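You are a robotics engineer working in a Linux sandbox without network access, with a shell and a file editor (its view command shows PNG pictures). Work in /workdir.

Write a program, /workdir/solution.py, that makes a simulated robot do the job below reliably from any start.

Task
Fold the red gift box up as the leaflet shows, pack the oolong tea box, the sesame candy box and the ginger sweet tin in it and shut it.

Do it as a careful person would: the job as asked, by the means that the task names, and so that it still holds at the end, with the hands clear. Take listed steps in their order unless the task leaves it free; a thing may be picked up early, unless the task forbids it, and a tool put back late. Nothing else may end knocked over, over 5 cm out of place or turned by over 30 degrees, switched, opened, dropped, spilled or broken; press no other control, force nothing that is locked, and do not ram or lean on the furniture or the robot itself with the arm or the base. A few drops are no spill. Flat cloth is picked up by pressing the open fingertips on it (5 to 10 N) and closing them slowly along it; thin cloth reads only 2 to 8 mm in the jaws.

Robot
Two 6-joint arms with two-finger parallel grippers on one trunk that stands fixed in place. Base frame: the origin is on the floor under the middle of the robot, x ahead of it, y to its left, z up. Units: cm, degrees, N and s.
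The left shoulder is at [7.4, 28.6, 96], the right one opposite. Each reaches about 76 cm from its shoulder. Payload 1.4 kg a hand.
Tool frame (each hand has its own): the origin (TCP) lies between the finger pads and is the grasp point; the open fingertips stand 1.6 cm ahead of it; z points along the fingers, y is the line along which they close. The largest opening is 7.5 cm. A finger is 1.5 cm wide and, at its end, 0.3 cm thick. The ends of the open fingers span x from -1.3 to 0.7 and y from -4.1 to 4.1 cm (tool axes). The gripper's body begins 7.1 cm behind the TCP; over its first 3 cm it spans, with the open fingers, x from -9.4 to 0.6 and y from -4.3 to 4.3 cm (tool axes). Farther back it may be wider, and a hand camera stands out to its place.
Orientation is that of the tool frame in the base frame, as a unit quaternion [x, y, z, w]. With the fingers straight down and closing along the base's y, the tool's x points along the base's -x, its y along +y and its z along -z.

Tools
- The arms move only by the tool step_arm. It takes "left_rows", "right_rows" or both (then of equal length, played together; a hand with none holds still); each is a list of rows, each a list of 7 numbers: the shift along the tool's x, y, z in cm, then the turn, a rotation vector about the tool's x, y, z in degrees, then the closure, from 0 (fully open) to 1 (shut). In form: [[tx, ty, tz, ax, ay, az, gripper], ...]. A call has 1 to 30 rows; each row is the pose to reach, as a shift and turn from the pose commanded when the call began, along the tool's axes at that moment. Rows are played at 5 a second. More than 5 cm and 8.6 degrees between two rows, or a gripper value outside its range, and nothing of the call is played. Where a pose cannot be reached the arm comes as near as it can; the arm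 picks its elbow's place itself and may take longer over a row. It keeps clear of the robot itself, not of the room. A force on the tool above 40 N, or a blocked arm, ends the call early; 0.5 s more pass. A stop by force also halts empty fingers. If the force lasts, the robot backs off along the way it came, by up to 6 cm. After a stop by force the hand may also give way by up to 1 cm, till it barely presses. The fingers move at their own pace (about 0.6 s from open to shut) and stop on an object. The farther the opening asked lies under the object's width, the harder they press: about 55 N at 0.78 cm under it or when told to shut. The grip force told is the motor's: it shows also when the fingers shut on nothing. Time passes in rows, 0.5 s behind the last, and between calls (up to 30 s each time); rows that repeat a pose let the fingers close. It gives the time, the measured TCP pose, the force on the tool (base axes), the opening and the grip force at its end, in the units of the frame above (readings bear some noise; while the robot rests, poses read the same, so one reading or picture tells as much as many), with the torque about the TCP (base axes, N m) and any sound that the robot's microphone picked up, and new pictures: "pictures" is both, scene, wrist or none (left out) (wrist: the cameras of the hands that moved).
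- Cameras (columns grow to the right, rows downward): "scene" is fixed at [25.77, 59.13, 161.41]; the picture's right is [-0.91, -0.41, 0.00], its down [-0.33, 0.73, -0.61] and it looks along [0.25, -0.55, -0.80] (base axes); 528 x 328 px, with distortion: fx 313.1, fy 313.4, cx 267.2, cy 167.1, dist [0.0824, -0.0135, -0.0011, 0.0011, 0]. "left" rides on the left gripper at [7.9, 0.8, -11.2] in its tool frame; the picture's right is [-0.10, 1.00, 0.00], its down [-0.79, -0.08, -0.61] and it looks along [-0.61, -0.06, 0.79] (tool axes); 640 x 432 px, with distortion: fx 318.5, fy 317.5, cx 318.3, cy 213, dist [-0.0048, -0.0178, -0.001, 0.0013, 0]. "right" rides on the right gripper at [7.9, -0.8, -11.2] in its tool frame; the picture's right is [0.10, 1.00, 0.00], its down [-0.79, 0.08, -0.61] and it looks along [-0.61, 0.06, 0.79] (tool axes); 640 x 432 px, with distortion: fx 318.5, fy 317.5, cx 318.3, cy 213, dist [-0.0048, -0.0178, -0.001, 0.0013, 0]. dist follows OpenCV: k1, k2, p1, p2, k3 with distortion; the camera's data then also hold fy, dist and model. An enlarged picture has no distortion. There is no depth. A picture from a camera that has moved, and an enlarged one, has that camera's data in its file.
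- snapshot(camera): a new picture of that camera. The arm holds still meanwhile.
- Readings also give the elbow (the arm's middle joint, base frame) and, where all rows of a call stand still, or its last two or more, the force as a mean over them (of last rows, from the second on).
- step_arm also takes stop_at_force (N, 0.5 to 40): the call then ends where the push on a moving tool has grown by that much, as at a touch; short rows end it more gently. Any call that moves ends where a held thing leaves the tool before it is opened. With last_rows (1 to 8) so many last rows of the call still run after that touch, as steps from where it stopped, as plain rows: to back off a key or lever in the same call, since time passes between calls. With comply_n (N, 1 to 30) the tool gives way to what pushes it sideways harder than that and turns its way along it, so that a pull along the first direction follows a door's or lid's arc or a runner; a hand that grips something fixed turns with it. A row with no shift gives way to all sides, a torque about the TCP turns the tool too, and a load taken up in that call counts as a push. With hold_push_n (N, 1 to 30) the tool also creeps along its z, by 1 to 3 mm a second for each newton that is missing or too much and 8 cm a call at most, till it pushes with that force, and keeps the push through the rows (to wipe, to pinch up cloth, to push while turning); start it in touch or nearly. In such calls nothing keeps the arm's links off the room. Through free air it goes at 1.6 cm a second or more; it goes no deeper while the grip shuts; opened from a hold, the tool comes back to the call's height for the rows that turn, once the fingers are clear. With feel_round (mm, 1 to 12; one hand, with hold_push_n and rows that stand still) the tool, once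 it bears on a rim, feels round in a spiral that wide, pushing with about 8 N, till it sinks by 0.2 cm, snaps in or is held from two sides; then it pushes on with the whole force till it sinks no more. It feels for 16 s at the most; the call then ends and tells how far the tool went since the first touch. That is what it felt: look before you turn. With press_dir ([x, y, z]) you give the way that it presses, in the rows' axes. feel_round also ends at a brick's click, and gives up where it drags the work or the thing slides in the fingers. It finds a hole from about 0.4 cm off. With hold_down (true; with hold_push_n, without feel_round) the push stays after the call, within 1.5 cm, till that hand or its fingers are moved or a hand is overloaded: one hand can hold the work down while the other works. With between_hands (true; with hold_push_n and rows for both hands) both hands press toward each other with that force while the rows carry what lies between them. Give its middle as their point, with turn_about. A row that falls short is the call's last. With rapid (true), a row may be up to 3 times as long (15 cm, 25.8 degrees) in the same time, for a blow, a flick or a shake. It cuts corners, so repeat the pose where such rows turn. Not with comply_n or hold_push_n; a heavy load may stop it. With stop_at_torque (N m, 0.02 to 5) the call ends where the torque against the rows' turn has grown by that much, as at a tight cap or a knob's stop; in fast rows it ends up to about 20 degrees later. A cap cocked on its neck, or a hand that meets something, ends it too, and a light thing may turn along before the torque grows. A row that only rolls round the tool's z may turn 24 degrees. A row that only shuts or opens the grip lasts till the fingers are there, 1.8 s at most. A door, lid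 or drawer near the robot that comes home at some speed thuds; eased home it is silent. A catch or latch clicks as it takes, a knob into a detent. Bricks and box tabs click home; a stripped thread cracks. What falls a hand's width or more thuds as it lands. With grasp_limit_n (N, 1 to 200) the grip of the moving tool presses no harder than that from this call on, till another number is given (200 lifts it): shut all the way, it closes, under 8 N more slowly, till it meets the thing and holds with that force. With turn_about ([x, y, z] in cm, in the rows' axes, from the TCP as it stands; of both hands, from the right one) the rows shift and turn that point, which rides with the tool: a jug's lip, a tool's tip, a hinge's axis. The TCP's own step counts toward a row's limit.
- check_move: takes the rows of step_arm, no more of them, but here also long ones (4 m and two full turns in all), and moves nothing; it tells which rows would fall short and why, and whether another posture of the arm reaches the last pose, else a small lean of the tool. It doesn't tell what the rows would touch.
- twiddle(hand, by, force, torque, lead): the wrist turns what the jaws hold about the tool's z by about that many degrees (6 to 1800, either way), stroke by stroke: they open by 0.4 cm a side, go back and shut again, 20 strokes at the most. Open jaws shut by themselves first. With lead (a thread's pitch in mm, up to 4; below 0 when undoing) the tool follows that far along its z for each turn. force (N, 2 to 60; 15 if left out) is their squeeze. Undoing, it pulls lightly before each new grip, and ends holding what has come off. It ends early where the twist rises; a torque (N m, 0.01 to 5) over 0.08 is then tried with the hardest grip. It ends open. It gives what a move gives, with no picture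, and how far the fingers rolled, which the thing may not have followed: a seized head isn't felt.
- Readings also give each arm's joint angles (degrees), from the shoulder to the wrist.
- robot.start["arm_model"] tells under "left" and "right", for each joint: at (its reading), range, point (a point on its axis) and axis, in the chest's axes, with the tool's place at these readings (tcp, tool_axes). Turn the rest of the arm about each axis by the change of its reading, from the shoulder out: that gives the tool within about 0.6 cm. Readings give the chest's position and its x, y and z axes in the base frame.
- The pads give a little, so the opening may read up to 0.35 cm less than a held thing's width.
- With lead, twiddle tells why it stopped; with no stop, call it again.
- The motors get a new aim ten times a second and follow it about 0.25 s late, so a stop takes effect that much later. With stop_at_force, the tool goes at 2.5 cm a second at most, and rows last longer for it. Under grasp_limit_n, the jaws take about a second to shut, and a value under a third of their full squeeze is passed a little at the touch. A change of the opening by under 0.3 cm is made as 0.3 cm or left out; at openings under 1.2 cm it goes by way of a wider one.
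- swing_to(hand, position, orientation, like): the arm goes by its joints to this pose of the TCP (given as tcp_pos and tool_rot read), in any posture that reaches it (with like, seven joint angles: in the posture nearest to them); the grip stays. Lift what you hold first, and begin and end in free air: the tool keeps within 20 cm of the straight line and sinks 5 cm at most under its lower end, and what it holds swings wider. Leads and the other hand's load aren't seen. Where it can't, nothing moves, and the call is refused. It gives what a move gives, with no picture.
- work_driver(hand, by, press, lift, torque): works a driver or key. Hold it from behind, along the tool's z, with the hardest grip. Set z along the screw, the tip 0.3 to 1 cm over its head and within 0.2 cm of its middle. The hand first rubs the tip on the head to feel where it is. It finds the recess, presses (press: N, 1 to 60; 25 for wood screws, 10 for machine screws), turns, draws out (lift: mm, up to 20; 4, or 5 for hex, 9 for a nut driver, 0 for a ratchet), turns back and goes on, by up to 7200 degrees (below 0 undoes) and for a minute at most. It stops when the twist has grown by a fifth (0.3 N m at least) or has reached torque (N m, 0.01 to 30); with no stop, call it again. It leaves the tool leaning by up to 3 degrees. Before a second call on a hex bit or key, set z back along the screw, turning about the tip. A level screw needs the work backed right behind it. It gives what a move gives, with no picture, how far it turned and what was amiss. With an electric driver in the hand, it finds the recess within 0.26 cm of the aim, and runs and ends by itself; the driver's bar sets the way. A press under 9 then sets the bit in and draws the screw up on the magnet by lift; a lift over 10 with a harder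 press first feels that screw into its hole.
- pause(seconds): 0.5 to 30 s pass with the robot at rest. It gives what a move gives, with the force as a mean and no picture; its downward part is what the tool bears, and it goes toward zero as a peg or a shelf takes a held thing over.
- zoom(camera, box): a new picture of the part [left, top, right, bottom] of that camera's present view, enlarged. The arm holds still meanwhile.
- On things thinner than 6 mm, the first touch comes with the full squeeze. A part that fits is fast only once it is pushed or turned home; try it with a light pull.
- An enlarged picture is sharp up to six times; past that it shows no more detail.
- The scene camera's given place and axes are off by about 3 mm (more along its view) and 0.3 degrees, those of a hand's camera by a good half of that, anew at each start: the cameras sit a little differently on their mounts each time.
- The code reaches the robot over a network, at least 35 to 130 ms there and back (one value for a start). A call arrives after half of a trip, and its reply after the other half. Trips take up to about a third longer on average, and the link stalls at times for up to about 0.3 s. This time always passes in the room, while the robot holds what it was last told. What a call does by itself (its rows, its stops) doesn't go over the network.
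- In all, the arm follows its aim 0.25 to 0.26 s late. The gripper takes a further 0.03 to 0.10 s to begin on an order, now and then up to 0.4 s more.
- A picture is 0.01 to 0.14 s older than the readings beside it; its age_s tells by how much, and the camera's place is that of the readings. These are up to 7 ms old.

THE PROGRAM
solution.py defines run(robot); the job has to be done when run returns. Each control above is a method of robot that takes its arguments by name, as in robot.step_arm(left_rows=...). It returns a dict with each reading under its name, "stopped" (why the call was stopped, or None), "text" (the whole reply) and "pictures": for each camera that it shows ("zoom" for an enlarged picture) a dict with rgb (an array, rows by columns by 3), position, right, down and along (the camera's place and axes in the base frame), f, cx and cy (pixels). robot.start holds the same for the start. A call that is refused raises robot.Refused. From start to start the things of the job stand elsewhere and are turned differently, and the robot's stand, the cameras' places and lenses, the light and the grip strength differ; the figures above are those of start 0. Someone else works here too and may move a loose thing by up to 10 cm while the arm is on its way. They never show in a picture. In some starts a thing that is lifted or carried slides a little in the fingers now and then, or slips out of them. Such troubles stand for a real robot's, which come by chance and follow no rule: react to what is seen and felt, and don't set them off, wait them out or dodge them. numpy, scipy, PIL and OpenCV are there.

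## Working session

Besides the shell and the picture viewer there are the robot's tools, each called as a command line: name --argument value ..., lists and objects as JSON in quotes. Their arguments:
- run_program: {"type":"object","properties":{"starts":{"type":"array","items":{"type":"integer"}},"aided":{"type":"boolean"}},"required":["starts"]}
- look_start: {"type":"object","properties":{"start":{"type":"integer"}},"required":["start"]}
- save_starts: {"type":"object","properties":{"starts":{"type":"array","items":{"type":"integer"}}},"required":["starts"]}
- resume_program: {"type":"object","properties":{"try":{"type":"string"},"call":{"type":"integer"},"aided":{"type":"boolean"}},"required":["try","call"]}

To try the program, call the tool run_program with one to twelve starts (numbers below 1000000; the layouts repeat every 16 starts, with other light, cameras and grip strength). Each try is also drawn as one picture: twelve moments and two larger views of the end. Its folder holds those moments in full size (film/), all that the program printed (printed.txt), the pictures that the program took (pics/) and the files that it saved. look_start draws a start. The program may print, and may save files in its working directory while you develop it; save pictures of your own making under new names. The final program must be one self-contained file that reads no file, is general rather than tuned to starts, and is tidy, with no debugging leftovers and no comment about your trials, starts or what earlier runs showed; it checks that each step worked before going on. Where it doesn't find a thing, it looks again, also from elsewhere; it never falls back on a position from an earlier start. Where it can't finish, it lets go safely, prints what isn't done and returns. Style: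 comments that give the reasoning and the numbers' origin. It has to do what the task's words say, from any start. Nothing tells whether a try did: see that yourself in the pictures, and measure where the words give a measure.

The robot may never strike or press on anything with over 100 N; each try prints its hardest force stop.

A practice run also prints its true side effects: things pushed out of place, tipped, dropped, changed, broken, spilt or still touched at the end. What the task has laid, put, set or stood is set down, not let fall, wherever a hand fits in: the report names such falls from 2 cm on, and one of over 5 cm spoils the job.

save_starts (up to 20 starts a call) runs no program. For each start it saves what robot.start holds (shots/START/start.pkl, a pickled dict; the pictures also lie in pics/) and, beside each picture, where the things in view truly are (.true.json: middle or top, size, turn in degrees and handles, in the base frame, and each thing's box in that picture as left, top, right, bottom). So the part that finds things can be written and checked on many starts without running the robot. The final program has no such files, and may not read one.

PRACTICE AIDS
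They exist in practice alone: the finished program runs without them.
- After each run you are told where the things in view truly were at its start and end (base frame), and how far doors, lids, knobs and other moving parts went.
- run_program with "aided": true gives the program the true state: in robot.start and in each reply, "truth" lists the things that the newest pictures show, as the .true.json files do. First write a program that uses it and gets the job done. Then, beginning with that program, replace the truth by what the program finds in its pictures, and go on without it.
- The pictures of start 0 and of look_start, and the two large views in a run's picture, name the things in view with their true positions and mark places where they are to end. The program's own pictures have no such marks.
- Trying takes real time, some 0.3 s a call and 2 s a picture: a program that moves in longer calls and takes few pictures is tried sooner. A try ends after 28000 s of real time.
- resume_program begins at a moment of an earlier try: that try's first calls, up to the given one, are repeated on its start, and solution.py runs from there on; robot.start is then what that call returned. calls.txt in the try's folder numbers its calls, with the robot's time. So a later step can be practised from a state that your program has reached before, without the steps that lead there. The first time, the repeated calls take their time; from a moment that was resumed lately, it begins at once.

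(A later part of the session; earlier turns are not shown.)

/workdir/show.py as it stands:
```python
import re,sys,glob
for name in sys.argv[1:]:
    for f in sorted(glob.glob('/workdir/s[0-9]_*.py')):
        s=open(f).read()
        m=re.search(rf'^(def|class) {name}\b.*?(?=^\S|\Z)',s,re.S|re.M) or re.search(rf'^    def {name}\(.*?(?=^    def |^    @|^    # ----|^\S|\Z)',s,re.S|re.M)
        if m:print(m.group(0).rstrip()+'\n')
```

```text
truly, at the start (base frame, cm): red gift box middle [43.3, 26.1, 74.1], turned -74.0 degrees; oolong tea box middle [45.5, -22.7, 75.5], turned 48.0 degrees; red gift box inside top [43.7, 26.2, 74.3], turned -74.0 degrees; sesame candy box middle [39.8, -17.7, 75.3], turned 48.0 degrees; ginger sweet tin middle [34.0, -12.5, 75.3], turned 48.0 degrees; gift tray middle [39.8, -17.7, 74.7], turned 48.0 degrees; red gift box right front ear middle [37.5, 11.1, 74.1], turned to -0.0 degrees (shut 90.0, open 0.0); red gift box front wall middle [33.9, 23.5, 74.1], turned to 0.0 degrees (shut 90.0, open 0.0); red gift box right outer wall middle [47.0, 12.9, 74.1], turned to 0.0 degrees (shut 90.0, open 0.0); red gift box right wall top middle [48.0, 9.3, 74.1], turned to 0.0 degrees (shut 90.0, open 0.0); red gift box right inner wall middle [49.0, 5.7, 74.1], turned to 0.0 degrees (shut 90.0, open 0.0); red gift box left front ear middle [30.5, 35.9, 74.1], turned to -0.0 degrees (shut 90.0, open 0.0); red gift box right back ear middle [56.1, 16.3, 74.1], turned to 0.0 degrees (shut 90.0, open 0.0); red gift box back wall middle [52.7, 28.8, 74.1], turned to -0.0 degrees (shut 90.0, open 0.0); red gift box left outer wall middle [39.6, 39.3, 74.1], turned to 0.0 degrees (shut 90.0, open 0.0); red gift box left wall top middle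 [38.6, 42.9, 74.1], turned to 0.0 degrees (shut 90.0, open 0.0)
truly, at the end (base frame, cm): red gift box middle [46.6, 22.5, 74.1], turned -89.0 degrees; oolong tea box middle [45.5, -22.7, 75.5], turned 48.0 degrees; red gift box inside top [47.0, 22.5, 74.3], turned -89.0 degrees; sesame candy box middle [39.8, -17.7, 75.3], turned 48.0 degrees; ginger sweet tin middle [34.0, -12.5, 75.3], turned 48.0 degrees; red gift box left front ear middle [39.6, 35.3, 77.4], turned to -0.9 degrees (shut 90.0, open 0.0); red gift box left lid wing middle [55.7, 34.4, 86.8], turned to -0.0 degrees (shut 90.0, open 0.0); red gift box front wall middle [39.9, 22.4, 77.5], turned to 83.7 degrees (shut 90.0, open 0.0); gift tray middle [39.8, -17.7, 74.7], turned 48.0 degrees; red gift box left wall top middle [46.4, 40.0, 74.2], turned to -0.0 degrees (shut 90.0, open 0.0); red gift box left outer wall middle [46.4, 36.2, 74.2], turned to 0.0 degrees (shut 90.0, open 0.0); red gift box left inner wall middle [46.3, 43.7, 74.2], turned to -0.0 degrees (shut 90.0, open 0.0); red gift box left back ear middle [54.9, 34.8, 77.3], turned to -39.7 degrees (shut 90.0, open 0.0); red gift box lid middle [55.8, 22.6, 86.7], turned to -19.3 degrees (shut 90.0, open 0.0); red gift box tuck flap middle [59.2, 22.7, 95.3], turned to 3.6 degrees (shut 90.0, open 0.0); red gift box back wall middle [53.2, 22.6, 77.6], turned to 86.5 degrees (shut 90.0, open 0.0)
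truly, parts that move: red gift box right front ear turns from 90 (shut) to 0 (open) degrees: -0 at the start, -10.5 to 156.5 on the way, 88.5 at the end; red gift box front wall turns from 90 (shut) to 0 (open) degrees: 0 at the start, -0.1 to 140 on the way, 83.7 at the end; red gift box right outer wall turns from 90 (shut) to 0 (open) degrees: 0 at the start, -0.4 to 91 on the way, 51.9 at the end; red gift box right wall top turns from 90 (shut) to 0 (open) degrees: 0 at the start, 0 to 98.6 on the way, 36.4 at the end; red gift box right inner wall turns from 90 (shut) to 0 (open) degrees: 0 at the start, 0 to 110.8 on the way, 64.8 at the end; red gift box left front ear turns from 90 (shut) to 0 (open) degrees: -0 at the start, -10.5 to 0.1 on the way, -0.9 at the end; red gift box right back ear turns from 90 (shut) to 0 (open) degrees: 0 at the start, -72.1 to 151 on the way, 89.2 at the end; red gift box back wall turns from 90 (shut) to 0 (open) degrees: -0 at the start, -0 to 160.4 on the way, 86.5 at the end
Giving up: the tabs of the right wall do not click in. Not done: lock the side wall on the right; fold the ears in on the left; lock the side wall on the left; fold the lid's tuck flap; set the box ready for packing; pack the oolong tea box; pack the sesame candy box; pack the ginger sweet tin; fold the lid's left wing; fold the lid's right wing; shut the lid.

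start 43: the program ran to its end; ended at 872 s after 635 calls; force stops 0; side effects: none; picture: runs/079_start43/film.png
truly, at the start (base frame, cm): red gift box middle [44.5, 5.3, 74.1], turned -53.0 degrees; oolong tea box middle [63.7, -29.4, 75.5], turned 87.0 degrees; red gift box inside top [44.8, 5.5, 74.3], turned -53.0 degrees; sesame candy box middle [56.1, -29.0, 75.3], turned 87.0 degrees; ginger sweet tin middle [48.3, -28.6, 75.3], turned 87.0 degrees; red gift box left front ear middle [29.0, 9.9, 74.1], turned to -0.0 degrees (shut 90.0, open 0.0); red gift box front wall middle [36.6, -0.5, 74.1], turned to 0.0 degrees (shut 90.0, open 0.0); red gift box left outer wall middle [36.3, 16.3, 74.1], turned to 0.0 degrees (shut 90.0, open 0.0); red gift box left wall top middle [34.1, 19.3, 74.1], turned to 0.0 degrees (shut 90.0, open 0.0); red gift box left inner wall middle [31.9, 22.3, 74.1], turned to 0.0 degrees (shut 90.0, open 0.0); red gift box right front ear middle [44.4, -10.8, 74.1], turned to -0.0 degrees (shut 90.0, open 0.0); red gift box left back ear middle [44.6, 21.4, 74.1], turned to 0.0 degrees (shut 90.0, open 0.0); red gift box right outer wall middle [52.7, -5.8, 74.1], turned to 0.0 degrees (shut 90.0, open 0.0); red gift box back wall middle [52.4, 11.1, 74.1], turned to -0.0 degrees (shut 90.0, open 0.0); red gift box right wall top middle [54.9, -8.8, 74.1], turned to 0.0 degrees (shut 90.0, open 0.0); red gift box right back ear middle [59.9, 0.7, 74.1], turned to 0.0 degrees (shut 90.0, open 0.0)
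truly, at the end (base frame, cm): red gift box middle [44.0, 22.2, 74.1], turned -86.0 degrees; oolong tea box middle [63.7, -29.4, 75.5], turned 87.0 degrees; red gift box inside top [44.4, 22.2, 74.3], turned -86.0 degrees; sesame candy box middle [56.1, -29.0, 75.3], turned 87.0 degrees; ginger sweet tin middle [48.3, -28.6, 75.3], turned 87.0 degrees; red gift box left front ear middle [35.9, 34.4, 77.4], turned to -8.3 degrees (shut 90.0, open 0.0); red gift box left lid wing middle [51.4, 34.5, 87.0], turned to 0.0 degrees (shut 90.0, open 0.0); red gift box left wall top middle [42.6, 39.6, 74.2], turned to -0.0 degrees (shut 90.0, open 0.0); red gift box left outer wall middle [42.9, 35.9, 74.2], turned to 0.4 degrees (shut 90.0, open 0.0); red gift box left inner wall middle [42.3, 43.3, 74.2], turned to -0.0 degrees (shut 90.0, open 0.0); red gift box front wall middle [37.3, 21.7, 77.5], turned to 85.0 degrees (shut 90.0, open 0.0); red gift box left back ear middle [50.5, 35.4, 77.4], turned to -19.5 degrees (shut 90.0, open 0.0); red gift box lid middle [52.3, 22.8, 87.0], turned to -11.8 degrees (shut 90.0, open 0.0); red gift box tuck flap middle [54.6, 23.0, 96.0], turned to 3.3 degrees (shut 90.0, open 0.0); red gift box back wall middle [50.5, 22.7, 77.6], turned to 86.8 degrees (shut 90.0, open 0.0); gift tray middle [56.1, -29.0, 74.7], turned 87.0 degrees
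truly, parts that move: red gift box left front ear turns from 90 (shut) to 0 (open) degrees: -0 at the start, -20.3 to -0 on the way, -8.3 at the end; red gift box front wall turns from 90 (shut) to 0 (open) degrees: 0 at the start, 0 to 143.7 on the way, 85 at the end; red gift box left outer wall turns from 90 (shut) to 0 (open) degrees: 0 at the start, 0 to 1.1 on the way, 0.4 at the end; red gift box left wall top turns from 90 (shut) to 0 (open) degrees: 0 at the start, 0 to 0 on the way, -0 at the end; red gift box left inner wall turns from 90 (shut) to 0 (open) degrees: 0 at the start, 0 to 0 on the way, -0 at the end; red gift box right front ear turns from 90 (shut) to 0 (open) degrees: -0 at the start, -20.3 to 150.6 on the way, 90 at the end; red gift box left back ear turns from 90 (shut) to 0 (open) degrees: 0 at the start, -44.8 to 0 on the way, -19.5 at the end; red gift box right outer wall turns from 90 (shut) to 0 (open) degrees: 0 at the start, 0 to 12.6 on the way, 0.3 at the end
Giving up: the tabs of the right wall do not click in. Not done: lock the side wall on the right; fold the ears in on the left; lock the side wall on the left; fold the lid's tuck flap; set the box ready for packing; pack the oolong tea box; pack the sesame candy box; pack the ginger sweet tin; fold the lid's left wing; fold the lid's right wing; shut the lid.

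start 44: the program ran to its end; ended at 802 s after 581 calls; force stops 0; side effects: none; picture: runs/079_start44/film.png
truly, at the start (base frame, cm): red gift box middle [44.1, 18.2, 74.1], turned -86.0 degrees; oolong tea box middle [64.2, -31.3, 75.5], turned 14.0 degrees; red gift box inside top [44.5, 18.2, 74.3], turned -86.0 degrees; sesame candy box middle [62.3, -24.0, 75.3], turned 14.0 degrees; ginger sweet tin middle [60.5, -16.4, 75.3], turned 14.0 degrees; red gift box front wall middle [34.4, 17.6, 74.1], turned to 0.0 degrees (shut 90.0, open 0.0); red gift box right front ear middle [35.3, 4.7, 74.1], turned to -0.0 degrees (shut 90.0, open 0.0); red gift box right outer wall middle [45.0, 4.4, 74.1], turned to 0.0 degrees (shut 90.0, open 0.0); red gift box left front ear middle [33.7, 30.4, 74.1], turned to -0.0 degrees (shut 90.0, open 0.0); red gift box right wall top middle [45.2, 0.7, 74.1], turned to 0.0 degrees (shut 90.0, open 0.0); red gift box right inner wall middle [45.4, -3.0, 74.1], turned to 0.0 degrees (shut 90.0, open 0.0); red gift box left outer wall middle [43.3, 31.9, 74.1], turned to 0.0 degrees (shut 90.0, open 0.0); red gift box back wall middle [53.9, 18.8, 74.1], turned to -0.0 degrees (shut 90.0, open 0.0); red gift box right back ear middle [54.6, 5.9, 74.1], turned to 0.0 degrees (shut 90.0, open 0.0); red gift box left wall top middle [43.1, 35.6, 74.1], turned to 0.0 degrees (shut 90.0, open 0.0); red gift box left inner wall middle [42.8, 39.3, 74.1], turned to 0.0 degrees (shut 90.0, open 0.0)
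truly, at the end (base frame, cm): red gift box middle [43.8, 24.0, 74.1], turned -87.0 degrees; oolong tea box middle [64.2, -31.3, 75.5], turned 14.0 degrees; red gift box inside top [44.2, 24.0, 74.3], turned -87.0 degrees; sesame candy box middle [62.3, -24.0, 75.3], turned 14.0 degrees; ginger sweet tin middle [60.5, -16.4, 75.3], turned 14.0 degrees; red gift box left front ear middle [36.2, 36.5, 77.4], turned to -2.6 degrees (shut 90.0, open 0.0); red gift box left lid wing middle [52.1, 36.2, 86.9], turned to -0.0 degrees (shut 90.0, open 0.0); red gift box left wall top middle [42.8, 41.5, 74.2], turned to -0.0 degrees (shut 90.0, open 0.0); red gift box left outer wall middle [43.0, 37.7, 74.2], turned to 0.0 degrees (shut 90.0, open 0.0); red gift box front wall middle [37.0, 23.6, 77.5], turned to 83.0 degrees (shut 90.0, open 0.0); red gift box left inner wall middle [42.6, 45.1, 74.2], turned to -0.0 degrees (shut 90.0, open 0.0); red gift box left back ear middle [51.5, 36.6, 77.3], turned to -40.6 degrees (shut 90.0, open 0.0); red gift box lid middle [52.7, 24.5, 86.8], turned to -18.3 degrees (shut 90.0, open 0.0); red gift box tuck flap middle [55.8, 24.7, 95.5], turned to 3.6 degrees (shut 90.0, open 0.0); red gift box back wall middle [50.3, 24.4, 77.6], turned to 87.4 degrees (shut 90.0, open 0.0); red gift box right front ear middle [40.4, 13.9, 77.7], turned to 91.6 degrees (shut 90.0, open 0.0)
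truly, parts that move: red gift box front wall turns from 90 (shut) to 0 (open) degrees: 0 at the start, -0.1 to 142.2 on the way, 83 at the end; red gift box right front ear turns from 90 (shut) to 0 (open) degrees: -0 at the start, -15.2 to 153.9 on the way, 91.6 at the end; red gift box right outer wall turns from 90 (shut) to 0 (open) degrees: 0 at the start, -5.7 to 90.5 on the way, 51.6 at the end; red gift box left front ear turns from 90 (shut) to 0 (open) degrees: -0 at the start, -15.2 to -0 on the way, -2.6 at the end; red gift box right wall top turns from 90 (shut) to 0 (open) degrees: 0 at the start, -0.1 to 69.6 on the way, 30.4 at the end; red gift box right inner wall turns from 90 (shut) to 0 (open) degrees: 0 at the start, 0 to 132.8 on the way, 78.8 at the end; red gift box left outer wall turns from 90 (shut) to 0 (open) degrees: 0 at the start, -0.2 to 1.4 on the way, 0 at the end; red gift box back wall turns from 90 (shut) to 0 (open) degrees: -0 at the start, -0 to 161.2 on the way, 87.4 at the end
Giving up: the tabs of the right wall do not click in. Not done: lock the side wall on the right; fold the ears in on the left; lock the side wall on the left; fold the lid's tuck flap; set the box ready for packing; pack the oolong tea box; pack the sesame candy box; pack the ginger sweet tin; fold the lid's left wing; fold the lid's right wing; shut the lid.

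start 47: the program ran to its end; ended at 736 s after 504 calls; force stops 0; side effects: none; picture: runs/079_start47/film.png
truly, at the start (base frame, cm): red gift box middle [48.7, 10.7, 74.1], turned 4.0 degrees; oolong tea box middle [50.7, -26.3, 75.5], turned 30.0 degrees; red gift box inside top [48.7, 11.1, 74.3], turned 4.0 degrees; sesame candy box middle [46.9, -19.7, 75.3], turned 30.0 degrees; ginger sweet tin middle [43.0, -12.9, 75.3], turned 30.0 degrees; red gift box left inner wall middle [27.6, 9.2, 74.1], turned to 0.0 degrees (shut 90.0, open 0.0); red gift box left wall top middle [31.3, 9.5, 74.1], turned to 0.0 degrees (shut 90.0, open 0.0); red gift box left outer wall middle [35.0, 9.7, 74.1], turned to 0.0 degrees (shut 90.0, open 0.0); red gift box left front ear middle [36.6, 0.1, 74.1], turned to -0.0 degrees (shut 90.0, open 0.0); red gift box left back ear middle [35.2, 19.4, 74.1], turned to 0.0 degrees (shut 90.0, open 0.0); red gift box front wall middle [49.4, 1.0, 74.1], turned to 0.0 degrees (shut 90.0, open 0.0); red gift box left lid wing middle [35.6, 29.3, 74.1], turned to 0.0 degrees (shut 90.0, open 0.0); red gift box back wall middle [48.0, 20.5, 74.1], turned to -0.0 degrees (shut 90.0, open 0.0); gift tray middle [46.9, -19.7, 74.7], turned 30.0 degrees; red gift box lid middle [47.3, 30.1, 74.1], turned to 0.0 degrees (shut 90.0, open 0.0); red gift box right front ear middle [62.3, 2.0, 74.1], turned to -0.0 degrees (shut 90.0, open 0.0)
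truly, at the end (base frame, cm): red gift box middle [45.0, 23.6, 74.1], turned -85.0 degrees; oolong tea box middle [50.7, -26.3, 75.5], turned 30.0 degrees; red gift box inside top [45.4, 23.7, 74.3], turned -85.0 degrees; sesame candy box middle [46.9, -19.7, 75.3], turned 30.0 degrees; ginger sweet tin middle [43.0, -12.9, 75.3], turned 30.0 degrees; red gift box left front ear middle [37.1, 35.9, 77.4], turned to -1.1 degrees (shut 90.0, open 0.0); red gift box left lid wing middle [52.1, 36.1, 87.1], turned to 0.6 degrees (shut 90.0, open 0.0); red gift box front wall middle [38.3, 23.0, 77.5], turned to 84.5 degrees (shut 90.0, open 0.0); red gift box left outer wall middle [43.8, 37.3, 74.2], turned to 0.6 degrees (shut 90.0, open 0.0); red gift box left wall top middle [43.4, 41.1, 74.2], turned to -0.0 degrees (shut 90.0, open 0.0); red gift box left inner wall middle [43.1, 44.7, 74.3], turned to -0.0 degrees (shut 90.0, open 0.0); red gift box tuck flap middle [55.3, 24.5, 96.0], turned to -1.2 degrees (shut 90.0, open 0.0); red gift box lid middle [53.1, 24.4, 87.0], turned to -10.1 degrees (shut 90.0, open 0.0); red gift box left back ear middle [51.4, 37.0, 77.4], turned to -19.8 degrees (shut 90.0, open 0.0); gift tray middle [46.9, -19.7, 74.7], turned 30.0 degrees; red gift box back wall middle [51.5, 24.2, 77.6], turned to 87.1 degrees (shut 90.0, open 0.0)
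truly, parts that move: red gift box left inner wall turns from 90 (shut) to 0 (open) degrees: 0 at the start, 0 to 0 on the way, -0 at the end; red gift box left wall top turns from 90 (shut) to 0 (open) degrees: 0 at the start, 0 to 0 on the way, -0 at the end; red gift box left outer wall turns from 90 (shut) to 0 (open) degrees: 0 at the start, 0 to 1.9 on the way, 0.6 at the end; red gift box left front ear turns from 90 (shut) to 0 (open) degrees: -0 at the start, -13.4 to -0 on the way, -1.1 at the end; red gift box left back ear turns from 90 (shut) to 0 (open) degrees: 0 at the start, -40.6 to 0 on the way, -19.8 at the end; red gift box front wall turns from 90 (shut) to 0 (open) degrees: 0 at the start, 0 to 141.4 on the way, 84.5 at the end; red gift box left lid wing turns from 90 (shut) to 0 (open) degrees: 0 at the start, 0 to 0.6 on the way, 0.6 at the end; red gift box back wall turns from 90 (shut) to 0 (open) degrees: -0 at the start, -0 to 151.2 on the way, 87.1 at the end
Giving up: the tabs of the right wall do not click in. Not done: lock the side wall on the right; fold the ears in on the left; lock the side wall on the left; fold the lid's tuck flap; set the box ready for packing; pack the oolong tea box; pack the sesame candy box; pack the ginger sweet tin; fold the lid's left wing; fold the lid's right wing; shut the lid.
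```

```bash
cd /workdir && grep -n "^def \|^class \|^    def " s5_fold.py && cat lg.sh && python3 show.py raise_side lock_side 2>/dev/null | head -220
```

```text
4:def find_blank(b):
20:def find_tray(b, views):
30:def survey(b):
49:def way_to(b, goal, holder_gap=lambda place: 9):
53:    def gap(place):
56:    def tightest(way):
81:def drag_goal(hand, xy, height, force=None):
89:def notch_holds(start, way):
101:def drag_tracks(b, goal):
104:    def roomy(tracks, i):
135:def drag(b, goal):
144:    def tip(h):
148:    def step(i):
173:def lay_out(b):
190:class Grip:
193:    def __init__(self, b, hand, wide):
201:    def pose(box, hand, wide, angle=90, radius=4.8, closure=1, press=0, lift=0):
209:    def at(self, *how, **more):
212:    def holds(self):
217:    def carry(self, goal):
234:    def press(self, angle, force=13):
239:    def stand(self):
244:    def release(self):
253:def let_go(b):
260:def hold(b, hand, place=None, angle=90.5, wide=False):
284:def attempt(b, hand, action, *arguments):
294:def lift_front(b):
307:    def pad(y, z, force=None, closure=0):
310:    def pad_now():
337:def on_wall(b, wall, angle, push=0, drag_down=0, radius=5.4):
348:def ears_of(wall):
352:def ease_off(b, hand, wall):
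357:def fold_front(b, push):
377:def front_wall(b):
395:def hold_floor(b):
402:def leave_floor(b):
406:def lift_lid(b, push):
411:    def pad(y, z, force=None):
414:    def on_edge(a, force):
436:def on_page(b, angle, radius, closure=1, pull=0, lift=0):
443:def turn_page(b):
449:    def under(y, z):
479:def behind_wall(b, angle, by):
483:def prebend_back(b):
498:def set_backstop(b):
505:def push_back_wall(b, start):
514:def overfold_back(b, target):
534:def bend_lid_back(b, push):
547:def fold_back(b, target):
570:def back_wall(b):
597:def long_wall_keys(b):
611:def fold_flap(b, hand, flap, touch, entry, parents):
616:    def measure(angle, spread):
620:    def at_tip():
625:    def stroke(b, target):
655:def on_ear(b, hand, which, angle, push=0, back=0, clear=0):
677:def fold_ears(b, hand):
679:    def back(angle, *how, **more):
682:    def front(angle, *how, **more):
691:def on_wing(b, hand, angle, push=0, back=0, radius=None, lid=None):
702:def fold_wing(b, hand):
703:    def wing(angle, *how, **more):
717:def lift_side(b, hand, push):
723:    def pad(x, z, inward=0, up=0):
726:    def on_edge(a, force):
747:def stand_back_wall(b, hand):
752:    def behind(angle, away=0, push=0):
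764:def on_side(b, hand, outer, bend, radius, push=0, back=0, gap=None):
777:def raise_side(b, hand, radius):
787:    def side(*how, **more):
803:def regrasp_side(b, hand):
814:def roll_side(b, hand, radius):
829:def on_hem(b, hand, x, y, z, lean, width, press=0):
836:def click_side(b, hand):
861:def side_keys(b, hand):
876:def end_ears(b, hand):
886:def end_wall(b, hand):
909:def on_tuck(b, lid, tuck, radius=4.1, closure=1):
916:def twist_tuck(b):
932:def fold_tuck(b):
944:def astride(b, lid, tuck, force=(0, 0), width=JAWS, back=0):
952:def on_lid(b, lid, press, tilt, width=JAWS, back=0):
959:def close_lid(b):
962:    def pushing(lid, tuck, push, width=JAWS):
993:def shut(b):
#!/bin/bash
# lg.sh RUN [from-step [to-step]]   X=exclude pattern
R=/workdir/runs/$1; [ -d $R ] || R=$(ls -d /workdir/runs/$1* | tail -1); echo $R
awk -v a=${2:-0} -v b=${3:-99} '/=== STEP/{s=$5} s>=a&&s<=b' $R/log.txt | grep -v "'\]  [a-z]* joints allow" | grep -v "\]  stops so far" | grep -v "${X:-zzzz}" | sed 's/  */ /g; s/ hits.*//; s/\[ /[/g; s/\. / /g; s/\.\]/]/g' | awk '{$2="";print}' | cut -c1-${W:-170} | head -${N:-120}
def raise_side(b, hand, radius):
    """Raise the outer wall by a push on the inner wall; gives the bend between the two, or 0.

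    Only close to the inner crease does the push have so much more leverage about the outer crease
    that this one gives first. Half way up the jaws open, to end astride the wall.
    """
    hinges = side_hinges(hand)
    outer, bend = b.angle(hinges[0]), b.angle(*hinges[1:])
    bent, half = np.clip(bend + 38, 80, 95), max(50, outer + 7)

    def side(*how, **more):
        return on_side(b, hand, *how, **more)

    far, off = ramp(outer + bend, (90, 8.5), (130, 4.3)), ramp(outer + bend, (40, 1.5), (130, 3))
    b.approach(hand, lambda: side(outer, bend, far, back=off))
    b.track(hand, side(outer, bend, (far + 5) / 2, back=1.4), side(outer, bend, 5, back=1), speed=1.5)
    b.track(hand, *[side(*how) for how in np.linspace((outer, bend, 5, 1), (outer + 7, bent, radius, 4.5), 5)[1:]],
            *[side(a, bent, radius, 4.5) for a in np.arange(half, outer + 10, -9)[::-1]], speed=1.5)
    b.see(hand, guess=dict(zip(hinges, ((half - 3, 25), (9, 5), (bent - 12, 20)))))
    if b.angle(hinges[0]) < half - 22:
        return 0
    b.move(hand, *[side(half, bent, radius + .3, 4, gap=gap) for gap in np.arange(-1, 5)], speed=.5)
    b.track(hand, *[side(a, bent, radius + .3, 4, gap=4) for a in np.arange(90, half, -10)[::-1]], speed=1.5)
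    return bent
```

```bash
cd /workdir && sed -n 715,908p s5_fold.py
```

```text
# ----------------------------------------------------------------------------------- side walls

def lift_side(b, hand, push):
    """Take the inner wall's edge up by friction and bend it to 80, of which about 40 stay."""
    s = END[hand]
    R = aimed(90 + 90 * s, 10, 270)
    point = finger(R, (-s, 0, 0))

    def pad(x, z, inward=0, up=0):
        return b.at((s * x, -2, z), R, 0, point, (-s * inward, 0, up))

    def on_edge(a, force):
        inward = vec(-s * cos(a), 0, -sin(a))
        turned = rot_x(min(a / 2, 24)) @ aimed(90 + 90 * s, ramp(a, (0, 10), (50, 15)), 270)
        return b.at(vec(s * 17.45, -2, z0) - ramp(a, (45, 7), (80, 6.5)) * inward, turned, 0, point,
                    force * inward + min(3, a / 5) * vec(-s * sin(a), 0, cos(a)))

    b.approach(hand, lambda: pad(26, 7))
    b.move(hand, pad(25.8, 2), pad(25.6, .1), pad(25.6, .1, 0, -3), speed=1.5)
    b.look(hand)
    z0 = b.tip(hand, point)[2]
    b.move(hand, pad(24.55, z0, 4, -3), pad(24.55, z0, push, -3), speed=.6)
    b.look(hand)
    b.move(hand, *[on_edge(a, push) for a in (0, 2, 4, 7, 10, 15)], speed=.4)
    for a in (20, 25, 30, 35, 40, 45, 52, 59, 66, 73, 80):
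        b.track(hand, on_edge(a, ramp(a, (45, push - 1), (80, 2))), speed=.6, free=a < 70 or None)
    b.wait(8)
    b.relax(hand)
    b.move(hand, on_edge(65, 0), on_edge(50, 0), pad(25, 6), pad(26, 9), speed=1.5)
    b.see(hand, guess=dict(zip(side_hinges(hand), ((0, 2), (5, 4), (32, 20)))))


def stand_back_wall(b, hand):
    """Folding the ears has pushed the back wall outward; push it upright again by the lid's wing."""
    s, start = END[hand], b.angle('back wall')
    R = aimed(90 + s * 50, 45, 270 + s * 30)

    def behind(angle, away=0, push=0):
        place = b.box.point(hand + ' lid wing', (s * 13, 20.5, -.8), {'back wall': angle})
        return b.at(place + (s * away, 0, away / 2), R, 1, force=(0, -push, 0))

    b.approach(hand, lambda: behind(start - 8, 5))
    b.move(hand, behind(start - 8), speed=2)
    b.track(hand, *[behind(a, push=1.5) for a in (start, (start + 88) / 2, 88, 91)], speed=1)
    b.relax(hand)
    b.move(hand, behind(86), behind(78), behind(78, 5), speed=1.5)
    b.see(hand, guess={'back wall': (88, 4), 'lid': (b.angle('lid'), 3)})


def on_side(b, hand, outer, bend, radius, push=0, back=0, gap=None):
    """A fingertip on the outer face of the inner wall, which stands at `bend` to the outer wall.
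    With `gap`, the jaws are open till the other fingertip stands so far outside the outer wall."""
    s, hinges, turned = END[hand], side_hinges(hand), outer + bend
    tilt = ramp(turned, (40, 50), (75, 48), (110, 40), (145, 30), (175, 27), (195, 18), (215, 7), (230, 0))
    R = rot_x(ramp(turned, (40, 15), (140, 33), (240, 40))) @ aimed(90 + 90 * s, tilt, 270)
    angles = dict(zip(hinges, (outer, min(bend / 6, 12), bend - min(bend / 6, 12))))
    flat = (s * (17.8 + radius), ramp(turned, (150, -2), (230, 0)), -.25 - back)
    place = np.maximum(b.box.point(hinges[2], flat, angles), (-99, -99, .7))
    closure = 1 if gap is None else closure_for((10.5 + 6.8 * cos(outer) + gap - s * place[0]) / cos(tilt))
    return b.at(place, R, closure, finger(R, (s, 0, 0), closure), push * b.box.normal(hinges[2], angles))


def raise_side(b, hand, radius):
    """Raise the outer wall by a push on the inner wall; gives the bend between the two, or 0.

    Only close to the inner crease does the push have so much more leverage about the outer crease
    that this one gives first. Half way up the jaws open, to end astride the wall.
    """
    hinges = side_hinges(hand)
    outer, bend = b.angle(hinges[0]), b.angle(*hinges[1:])
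    bent, half = np.clip(bend + 38, 80, 95), max(50, outer + 7)

    def side(*how, **more):
        return on_side(b, hand, *how, **more)

    far, off = ramp(outer + bend, (90, 8.5), (130, 4.3)), ramp(outer + bend, (40, 1.5), (130, 3))
    b.approach(hand, lambda: side(outer, bend, far, back=off))
    b.track(hand, side(outer, bend, (far + 5) / 2, back=1.4), side(outer, bend, 5, back=1), speed=1.5)
    b.track(hand, *[side(*how) for how in np.linspace((outer, bend, 5, 1), (outer + 7, bent, radius, 4.5), 5)[1:]],
            *[side(a, bent, radius, 4.5) for a in np.arange(half, outer + 10, -9)[::-1]], speed=1.5)
    b.see(hand, guess=dict(zip(hinges, ((half - 3, 25), (9, 5), (bent - 12, 20)))))
    if b.angle(hinges[0]) < half - 22:
        return 0
    b.move(hand, *[side(half, bent, radius + .3, 4, gap=gap) for gap in np.arange(-1, 5)], speed=.5)
    b.track(hand, *[side(a, bent, radius + .3, 4, gap=4) for a in np.arange(90, half, -10)[::-1]], speed=1.5)
    return bent


def regrasp_side(b, hand):
    """A wall that has sprung back from a failed try is taken between the fingers from above."""
    hinges = side_hinges(hand)
    outer, bend = b.angle(hinges[0]), b.angle(*hinges[1:])
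    b.approach(hand, lambda: on_side(b, hand, outer, bend, 3.5, back=4, gap=2))
    b.track(hand, on_side(b, hand, outer, bend, 3.5, back=1, gap=2),
            *[on_side(b, hand, a, max(176 - a, bend + 8), 3.5, 2, gap=-.3)
              for a in np.arange(90, min(outer - 5, 89), -10)[::-1]], speed=1, grasp_limit_n=40)
    return min(130, max(86, bend + 8))


def roll_side(b, hand, radius):
    """Roll the inner wall over the ears into the box; the second finger keeps the outer wall up."""
    hinges = side_hinges(hand)
    bent = raise_side(b, hand, radius) if b.angle(*hinges) < 125 else regrasp_side(b, hand)
    if not bent:
        return False
    for a in np.arange(138, bent + 4, -11)[::-1]:
        if a > 120 and b.grip.angle < 90:
            b.grip.stand()
        b.track(hand, on_side(b, hand, 90, a, ramp(a, (80, 3), (138, 4.3)), ramp(a, (110, 5), (138, 3)),
                              gap=ramp(a, (85, 2.2), (115, .4))), speed=.7, turn=4, grasp_limit_n=40)
    b.see(hand, guess=dict(zip(hinges, ((86, 15), (13, 8), (125, 25)))))
    return b.angle(hinges[0]) > 70 and b.angle(*hinges[1:]) > 110


def on_hem(b, hand, x, y, z, lean, width, press=0):
    """Jaws astride the side wall, leaning so far that the root of the fingers bears on its top."""
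    goal = b.at((END[hand] * x, y, z), rot_x(lean) @ aimed(0, 0, 270), closure_for(width), force=(0, 0, -press))
    goal.on = vec(.6, 0, -6)
    return goal


def click_side(b, hand):
    """Squeeze the doubled wall together and press it down till its tabs click into the floor."""
    heard = ''
    for width, outside, y, z, lean in ((3.4, 10.6, 1.5, 3.7, 45), (2.2, 10.6, 2.6, 3.5, 50)):
        b.track(hand, *[on_hem(b, hand, outside - width / 2, y, z, lean, width)] * 2, speed=.7, grasp_limit_n=40)
    b.relax(hand)
    for _ in range(4):      # a harder squeeze would clamp the inner wall to the ears
        heard += b.move(hand, *[on_hem(b, hand, 9.9, 2.6, 3.3, 50, 0)] * 8, grasp_limit_n=9)
        if b.width(hand) < 1.1:
            break
    for press, width in ((15, 0), (22, 0), (27, 0), (27, 1.25), (31, 1.25), (35, 1.25)):
        seated = 'click' in heard       # one more push after the click takes the top down flat
        try:
            heard += b.move(hand, *[on_hem(b, hand, 9.9, 2.6, 2, 50, 1.25 if seated else width, press)] * 8, speed=1)
        except Bumped as stop:
            heard += str(stop)
            break
        if seated:
            break
    b.move(hand, on_hem(b, hand, 10, 2.6, 2.5, 50, b.width(hand)), speed=.7)
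    b.move(hand, *[on_hem(b, hand, 10, 2.6, 3, 50, 3.5)] * 3, grasp_limit_n=40)
    b.move(hand, on_hem(b, hand, 10, -4, 12, 40, 3.5))
    return 'click' in heard


def side_keys(b, hand):
    s = END[hand]
    R = aimed(90 + 90 * s, 10, 270)
    ear = min(b.angle(hand + ' back ear'), -15)
    goals = [on_ear(b, hand, 'back', ear, clear=1.5), on_ear(b, hand, 'back', ear, back=4.5, clear=1.8),
             on_ear(b, hand, 'back', 150), on_ear(b, hand, 'front', 150),
             b.at((s * 26, -2, 1), R, 0, finger(R, (-s, 0, 0))), on_side(b, hand, 0, 30, 8.5, back=1.5),
             on_side(b, hand, 90, 80, 2.8, gap=4), on_hem(b, hand, 9.9, 2.6, 2, 50, 1)]
    return [(hand, goal) for goal in goals] + [(h, Grip.pose(b.box, h, False)) for h in END if h != hand]


RIGHT_PLACE = (44, 22, -88)     # the box's right end and flat side wall lie before the right arm
LEFT_PLACE = (44.5, 12.5, -90)


def end_ears(b, hand):
    """While the first ears are folded the front wall leans outward, to give the hand room."""
    usual, angle = (RIGHT_PLACE, 81) if hand == 'right' else (LEFT_PLACE, 90.5)
    place = b.best_place(usual, side_keys(b, hand))
    if b.grip:
        hold(b, b.grip.hand, place)
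    hold(b, OTHER[hand], place, angle)
    fold_ears(b, hand)


def end_wall(b, hand):
    hinges = side_hinges(hand)
    if hand == 'right':
        b.grip.press(85)
    for push, radius in ((9, 2.5), (10, 2), (11, 2.5), (9, 1.6), (10, 2)):
        if b.angle(*hinges) < 18:
            attempt(b, hand, lift_side, hand, push)
        if b.angle(*hinges) < 18:
            continue
        if hand == 'right' and b.angle('back wall') < 87.5 and b.angle(*hinges) < 125:
            attempt(b, hand, stand_back_wall, hand)
        if attempt(b, hand, roll_side, hand, radius) and attempt(b, hand, click_side, hand):
            b.box.angles.update(dict.fromkeys(hinges + [hand + ' front ear', hand + ' back ear', 'back wall'], 90.))
            b.park(hand)
            return
        outer, top, inner = (b.angle(name) for name in hinges)
        b.back_off(hand)
        b.see(hand, guess=dict(zip(hinges, ((.6 * max(outer - 10, 0), 25), (top, 15), (.65 * inner, 25)))))
    raise Stuck(f'the tabs of the {hand} wall do not click in')


# -------------------------------------------------------------------------------------- the lid
```

```bash
cd /workdir && N=70 W=200 ./lg.sh 079_start32 4
```

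```text
/workdir/runs/079_start32
286  === STEP 4 end_wall right real 659
287  go press:1298 l tip [-6 -7.1 3 ] goal [-5.7 -6.5 3.6] F [0.8 -3 13.2] w 0.24
288  go lift_side:1794 r tip [22.1 -1.9 7.8] goal [21 -1.4 7.7] F [4.2 -5 -0.7] w 7.49
291  see lift_side:1794 [42.8 22 -87.8] err [0.1 -0.1 0.1]
292  go lift_side:1795 r tip [22.2 -1.9 0.5] goal [21.9 -2 0.8] F [-0.3 0.9 4.5] w 7.49
294  go lift_side:1798 r tip [20.7 -1.9 0.7] goal [20.8 -2 0.6] F [6.7 3.1 3.6] w 7.49
296  go lift_side:1800 r tip [20.5 -1.6 3.1] goal [20.5 -2.1 2.5] F [10.7 -0.3 1.7] w 7.49
297  go lift_side:1802 r tip [20.3 -1.7 3.7] goal [20.3 -2.1 3.1] F [6.7 3.3 2 ] w 7.49
298  go lift_side:1802 r tip [20.2 -1.7 3.6] goal [20.1 -2.2 3.7] F [8.1 3.7 2 ] w 7.49
299  go lift_side:1802 r tip [20.1 -1.7 4.2] goal [19.8 -2.2 4.3] F [5.9 4.8 2.5] w 7.49
300  go lift_side:1802 r tip [19.7 -1.8 4.8] goal [19.5 -2.3 4.8] F [7.1 3.6 2.5] w 7.49
301  go lift_side:1802 r tip [19.2 -1.9 5.7] goal [19.1 -2.3 5.3] F [6.6 3.3 4.1] w 7.49
302  go lift_side:1802 r tip [18.6 -2 6.4] goal [18.7 -2.4 5.8] F [4.8 6.2 3.9] w 7.49
303  go lift_side:1802 r tip [18.5 -2 6.4] goal [18 -2.4 6.3] F [6.7 3.4 5.3] w 7.49
304  go lift_side:1802 r tip [17.9 -2.1 6.9] goal [17.3 -2.4 6.7] F [8.6 -0.5 4.1] w 7.49
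305  go lift_side:1802 r tip [15.7 -2.2 8.2] goal [16.5 -2.4 7 ] F [5.4 0.1 5.7] w 7.49
306  go lift_side:1802 r tip [14.4 -2.4 8.4] goal [15.7 -2.4 7.2] F [2.6 2.1 4.5] w 7.49
307  go lift_side:1802 r tip [14.2 -2.4 8.3] goal [14.9 -2.4 7.3] F [2.5 -1.2 5.3] w 7.49
309  go lift_side:1805 r tip [22.2 -2.2 9.1] goal [22.3 -2 9.7] F [0.3 -0.1 -0.9] w 7.49
313  see lift_side:1806 [42.8 22.3 -87.5] err [0.1 -0 -0.5] Router=0(-0) Rwalltop=5(1) Rinner=42(47)
314  go stand_back_wall:1818 r tip [18 12.9 14.1] goal [16.4 13.1 15.9] F [1.3 -3.6 -0.3] w 0.00
317  see stand_back_wall:1818 [42.8 22.3 -87.5] err [0.1 -0 -0.5] Rinner=42(47)
318  go stand_back_wall:1819 r tip [13.8 13.7 12.6] goal [13 13.2 12.2] F [-1.8 5.7 1 ] w 0.00
319  go stand_back_wall:1820 r tip [13.8 11.5 12.6] goal [13 11.5 13 ] F [4.5 -2.7 0.8] w 0.00
320  go stand_back_wall:1820 r tip [13.7 10.9 12.9] goal [13 10.7 13.3] F [1.1 2.9 2.4] w 0.00
321  go stand_back_wall:1820 r tip [13.5 10 13.2] goal [13 9.8 13.6] F [0.3 6.8 0.6] w 0.00
322  go stand_back_wall:1820 r tip [13.4 9.2 13.4] goal [13 9.1 13.7] F [2.7 3.6 0.1] w 0.00
323  go stand_back_wall:1822 r tip [17.8 12.2 15 ] goal [18 12.1 15.3] F [-0.9 2.1 -0.5] w 0.00
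327  see stand_back_wall:1823 [43 22.5 -86.3] err [0 -0.1 -0.3] back=87(88) lid=-15(~-13) Rinner=42(47)
328  go raise_side:1853 r tip [25 -1.8 5.3] goal [24.5 -2.1 5.6] F [0.2 -0.5 1 ] w 0.00
331  see raise_side:1853 [43 22.5 -86.3] err [0.1 -0.1 -0.4] Rwalltop=5(1) Rinner=42(47)
332  go raise_side:1854 r tip [23.6 -2.1 4 ] goal [23.6 -2 4 ] F [1 -2 1.4] w 0.00
333  go raise_side:1854 r tip [22.1 -2 3.2] goal [22.2 -2 3 ] F [0.7 -1.3 0.5] w 0.00
334  go raise_side:1855 r tip [19.9 -1.8 4.4] goal [20.3 -2 4.1] F [0.9 -1.3 -1.1] w 0.00
335  go raise_side:1855 r tip [18.9 -1.7 4.6] goal [19.4 -2 4.1] F [2.9 -0.9 1.5] w 0.00
336  go raise_side:1855 r tip [18.2 -2 4.2] goal [18.5 -2 4 ] F [1.3 2.4 -0.1] w 0.00
337  go raise_side:1855 r tip [17.8 -2.2 3.7] goal [17.9 -2 3.7] F [1.3 3.9 -2.3] w 0.00
338  go raise_side:1855 r tip [17.7 -2.2 3.9] goal [17.4 -2 4.6] F [1.4 -0.1 -1.4] w 0.00
339  go raise_side:1855 r tip [17.3 -2.5 4.8] goal [16.7 -2 5.6] F [1.4 1.4 0.7] w 0.00
340  go raise_side:1855 r tip [15.9 -2.3 5.9] goal [15.7 -2 6.5] F [2.4 0 0.3] w 0.00
341  go raise_side:1855 r tip [14.9 -2.3 6.7] goal [14.6 -2 7.3] F [2.5 -2.3 -0.6] w 0.00
342  go raise_side:1855 r tip [14.2 -2.3 7 ] goal [13.5 -2 7.9] F [1.5 1 -0.4] w 0.00
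346  see raise_side:1857 [42.9 22.5 -86.5] err [0 -0.1 -0.5] Router=12(12) Rwalltop=8(10) Rinner=105(102)
347  go end_wall:1964 r tip [18.2 -5.3 13.8] goal [18.4 -5.4 13.9] F [-0.7 -0.3 -1.9] w 0.00
351  see end_wall:1965 [42.9 22.5 -86.4] err [0 -0.1 -0.5] Router=0(-0) Rwalltop=7(0) Rinner=48(55)
352  go stand_back_wall:1818 r tip [17.8 11.6 15.7] goal [16.6 11.8 16.8] F [-0.1 1.5 0.4] w 0.00
355  see stand_back_wall:1818 [43 22.5 -86.4] err [0.1 -0.1 -0.5] Rinner=48(55)
356  go stand_back_wall:1819 r tip [13.8 11.9 13.4] goal [13 11.5 13.1] F [4.9 -5.3 -0.9] w 0.00
357  go stand_back_wall:1820 r tip [13.9 9.7 13.3] goal [13 9.7 13.7] F [4.1 -1 0.4] w 0.00
358  go stand_back_wall:1820 r tip [13.8 9.7 13.4] goal [13 9.6 13.7] F [-0.6 5.8 0.8] w 0.00
359  go stand_back_wall:1820 r tip [13.7 9.8 13.4] goal [13 9.5 13.7] F [5.6 -0.2 1.4] w 0.00
360  go stand_back_wall:1820 r tip [13.5 9.2 13.6] goal [13 8.8 13.8] F [1.6 6 1.2] w 0.00
361  go stand_back_wall:1822 r tip [17.9 11.7 15 ] goal [18 11.8 15.4] F [-1.8 2.8 0.5] w 0.00
365  see stand_back_wall:1823 [43.1 22.6 -85.7] err [0.1 -0.1 -0.8] back=87(88) lid=-15(~-13) Rinner=48(55)
366  go raise_side:1853 r tip [24.4 -1.9 6.3] goal [23.9 -2 6.5] F [0.5 0.5 0.6] w 0.00
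369  see raise_side:1853 [43.1 22.6 -85.8] err [0.1 -0.1 -0.8] Rwalltop=6(0) Rinner=48(55)
370  go raise_side:1854 r tip [23.3 -2.1 4.8] goal [23.1 -2 4.8] F [0.2 -1.9 0.6] w 0.00
371  go raise_side:1854 r tip [21.8 -2 3.5] goal [21.8 -2 3.6] F [1.3 -1.5 0.9] w 0.00
372  go raise_side:1855 r tip [19.3 -2 4.4] goal [19.8 -2 4.3] F [1 -0.4 -0.7] w 0.00
373  go raise_side:1855 r tip [18.2 -1.8 4.6] goal [18.8 -2 4.1] F [0 2 -2] w 0.00
374  go raise_side:1855 r tip [17.6 -2 3.9] goal [18.1 -2 3.7] F [0.8 1.2 0.2] w 0.00
375  go raise_side:1855 r tip [17.6 -2.2 3.1] goal [17.7 -2 3.2] F [1.7 -0.5 -0.3] w 0.00
376  go raise_side:1855 r tip [17.5 -2.2 3.6] goal [17.3 -2 4.1] F [0.9 1.9 -0.7] w 0.00
377  go raise_side:1855 r tip [17.2 -2.4 4.3] goal [16.6 -2 5.1] F [2.4 0 -1.2] w 0.00
378  go raise_side:1855 r tip [16.2 -2.4 5.4] goal [15.7 -2 6 ] F [3.5 -2.7 0.4] w 0.00
379  go raise_side:1855 r tip [15.2 -2.3 6.1] goal [14.7 -2 6.8] F [3.5 -0.4 -1.1] w 0.00
380  go raise_side:1855 r tip [14.4 -2.4 6.4] goal [13.6 -2 7.4] F [2 -0.3 -0.8] w 0.00
384  see raise_side:1857 [43 22.6 -85.9] err [0 -0.1 0 ] Router=11(11) Rwalltop=7(9) Rinner=107(104)
385  go end_wall:1964 r tip [18 -5.3 13.3] goal [18.4 -5.5 13.4] F [-1.4 0.5 -1.2] w 0.00
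389  see end_wall:1965 [43.1 22.6 -85.9] err [0 -0.1 0.1] Router=1(0) Rwalltop=7(0) Rinner=51(58)
```

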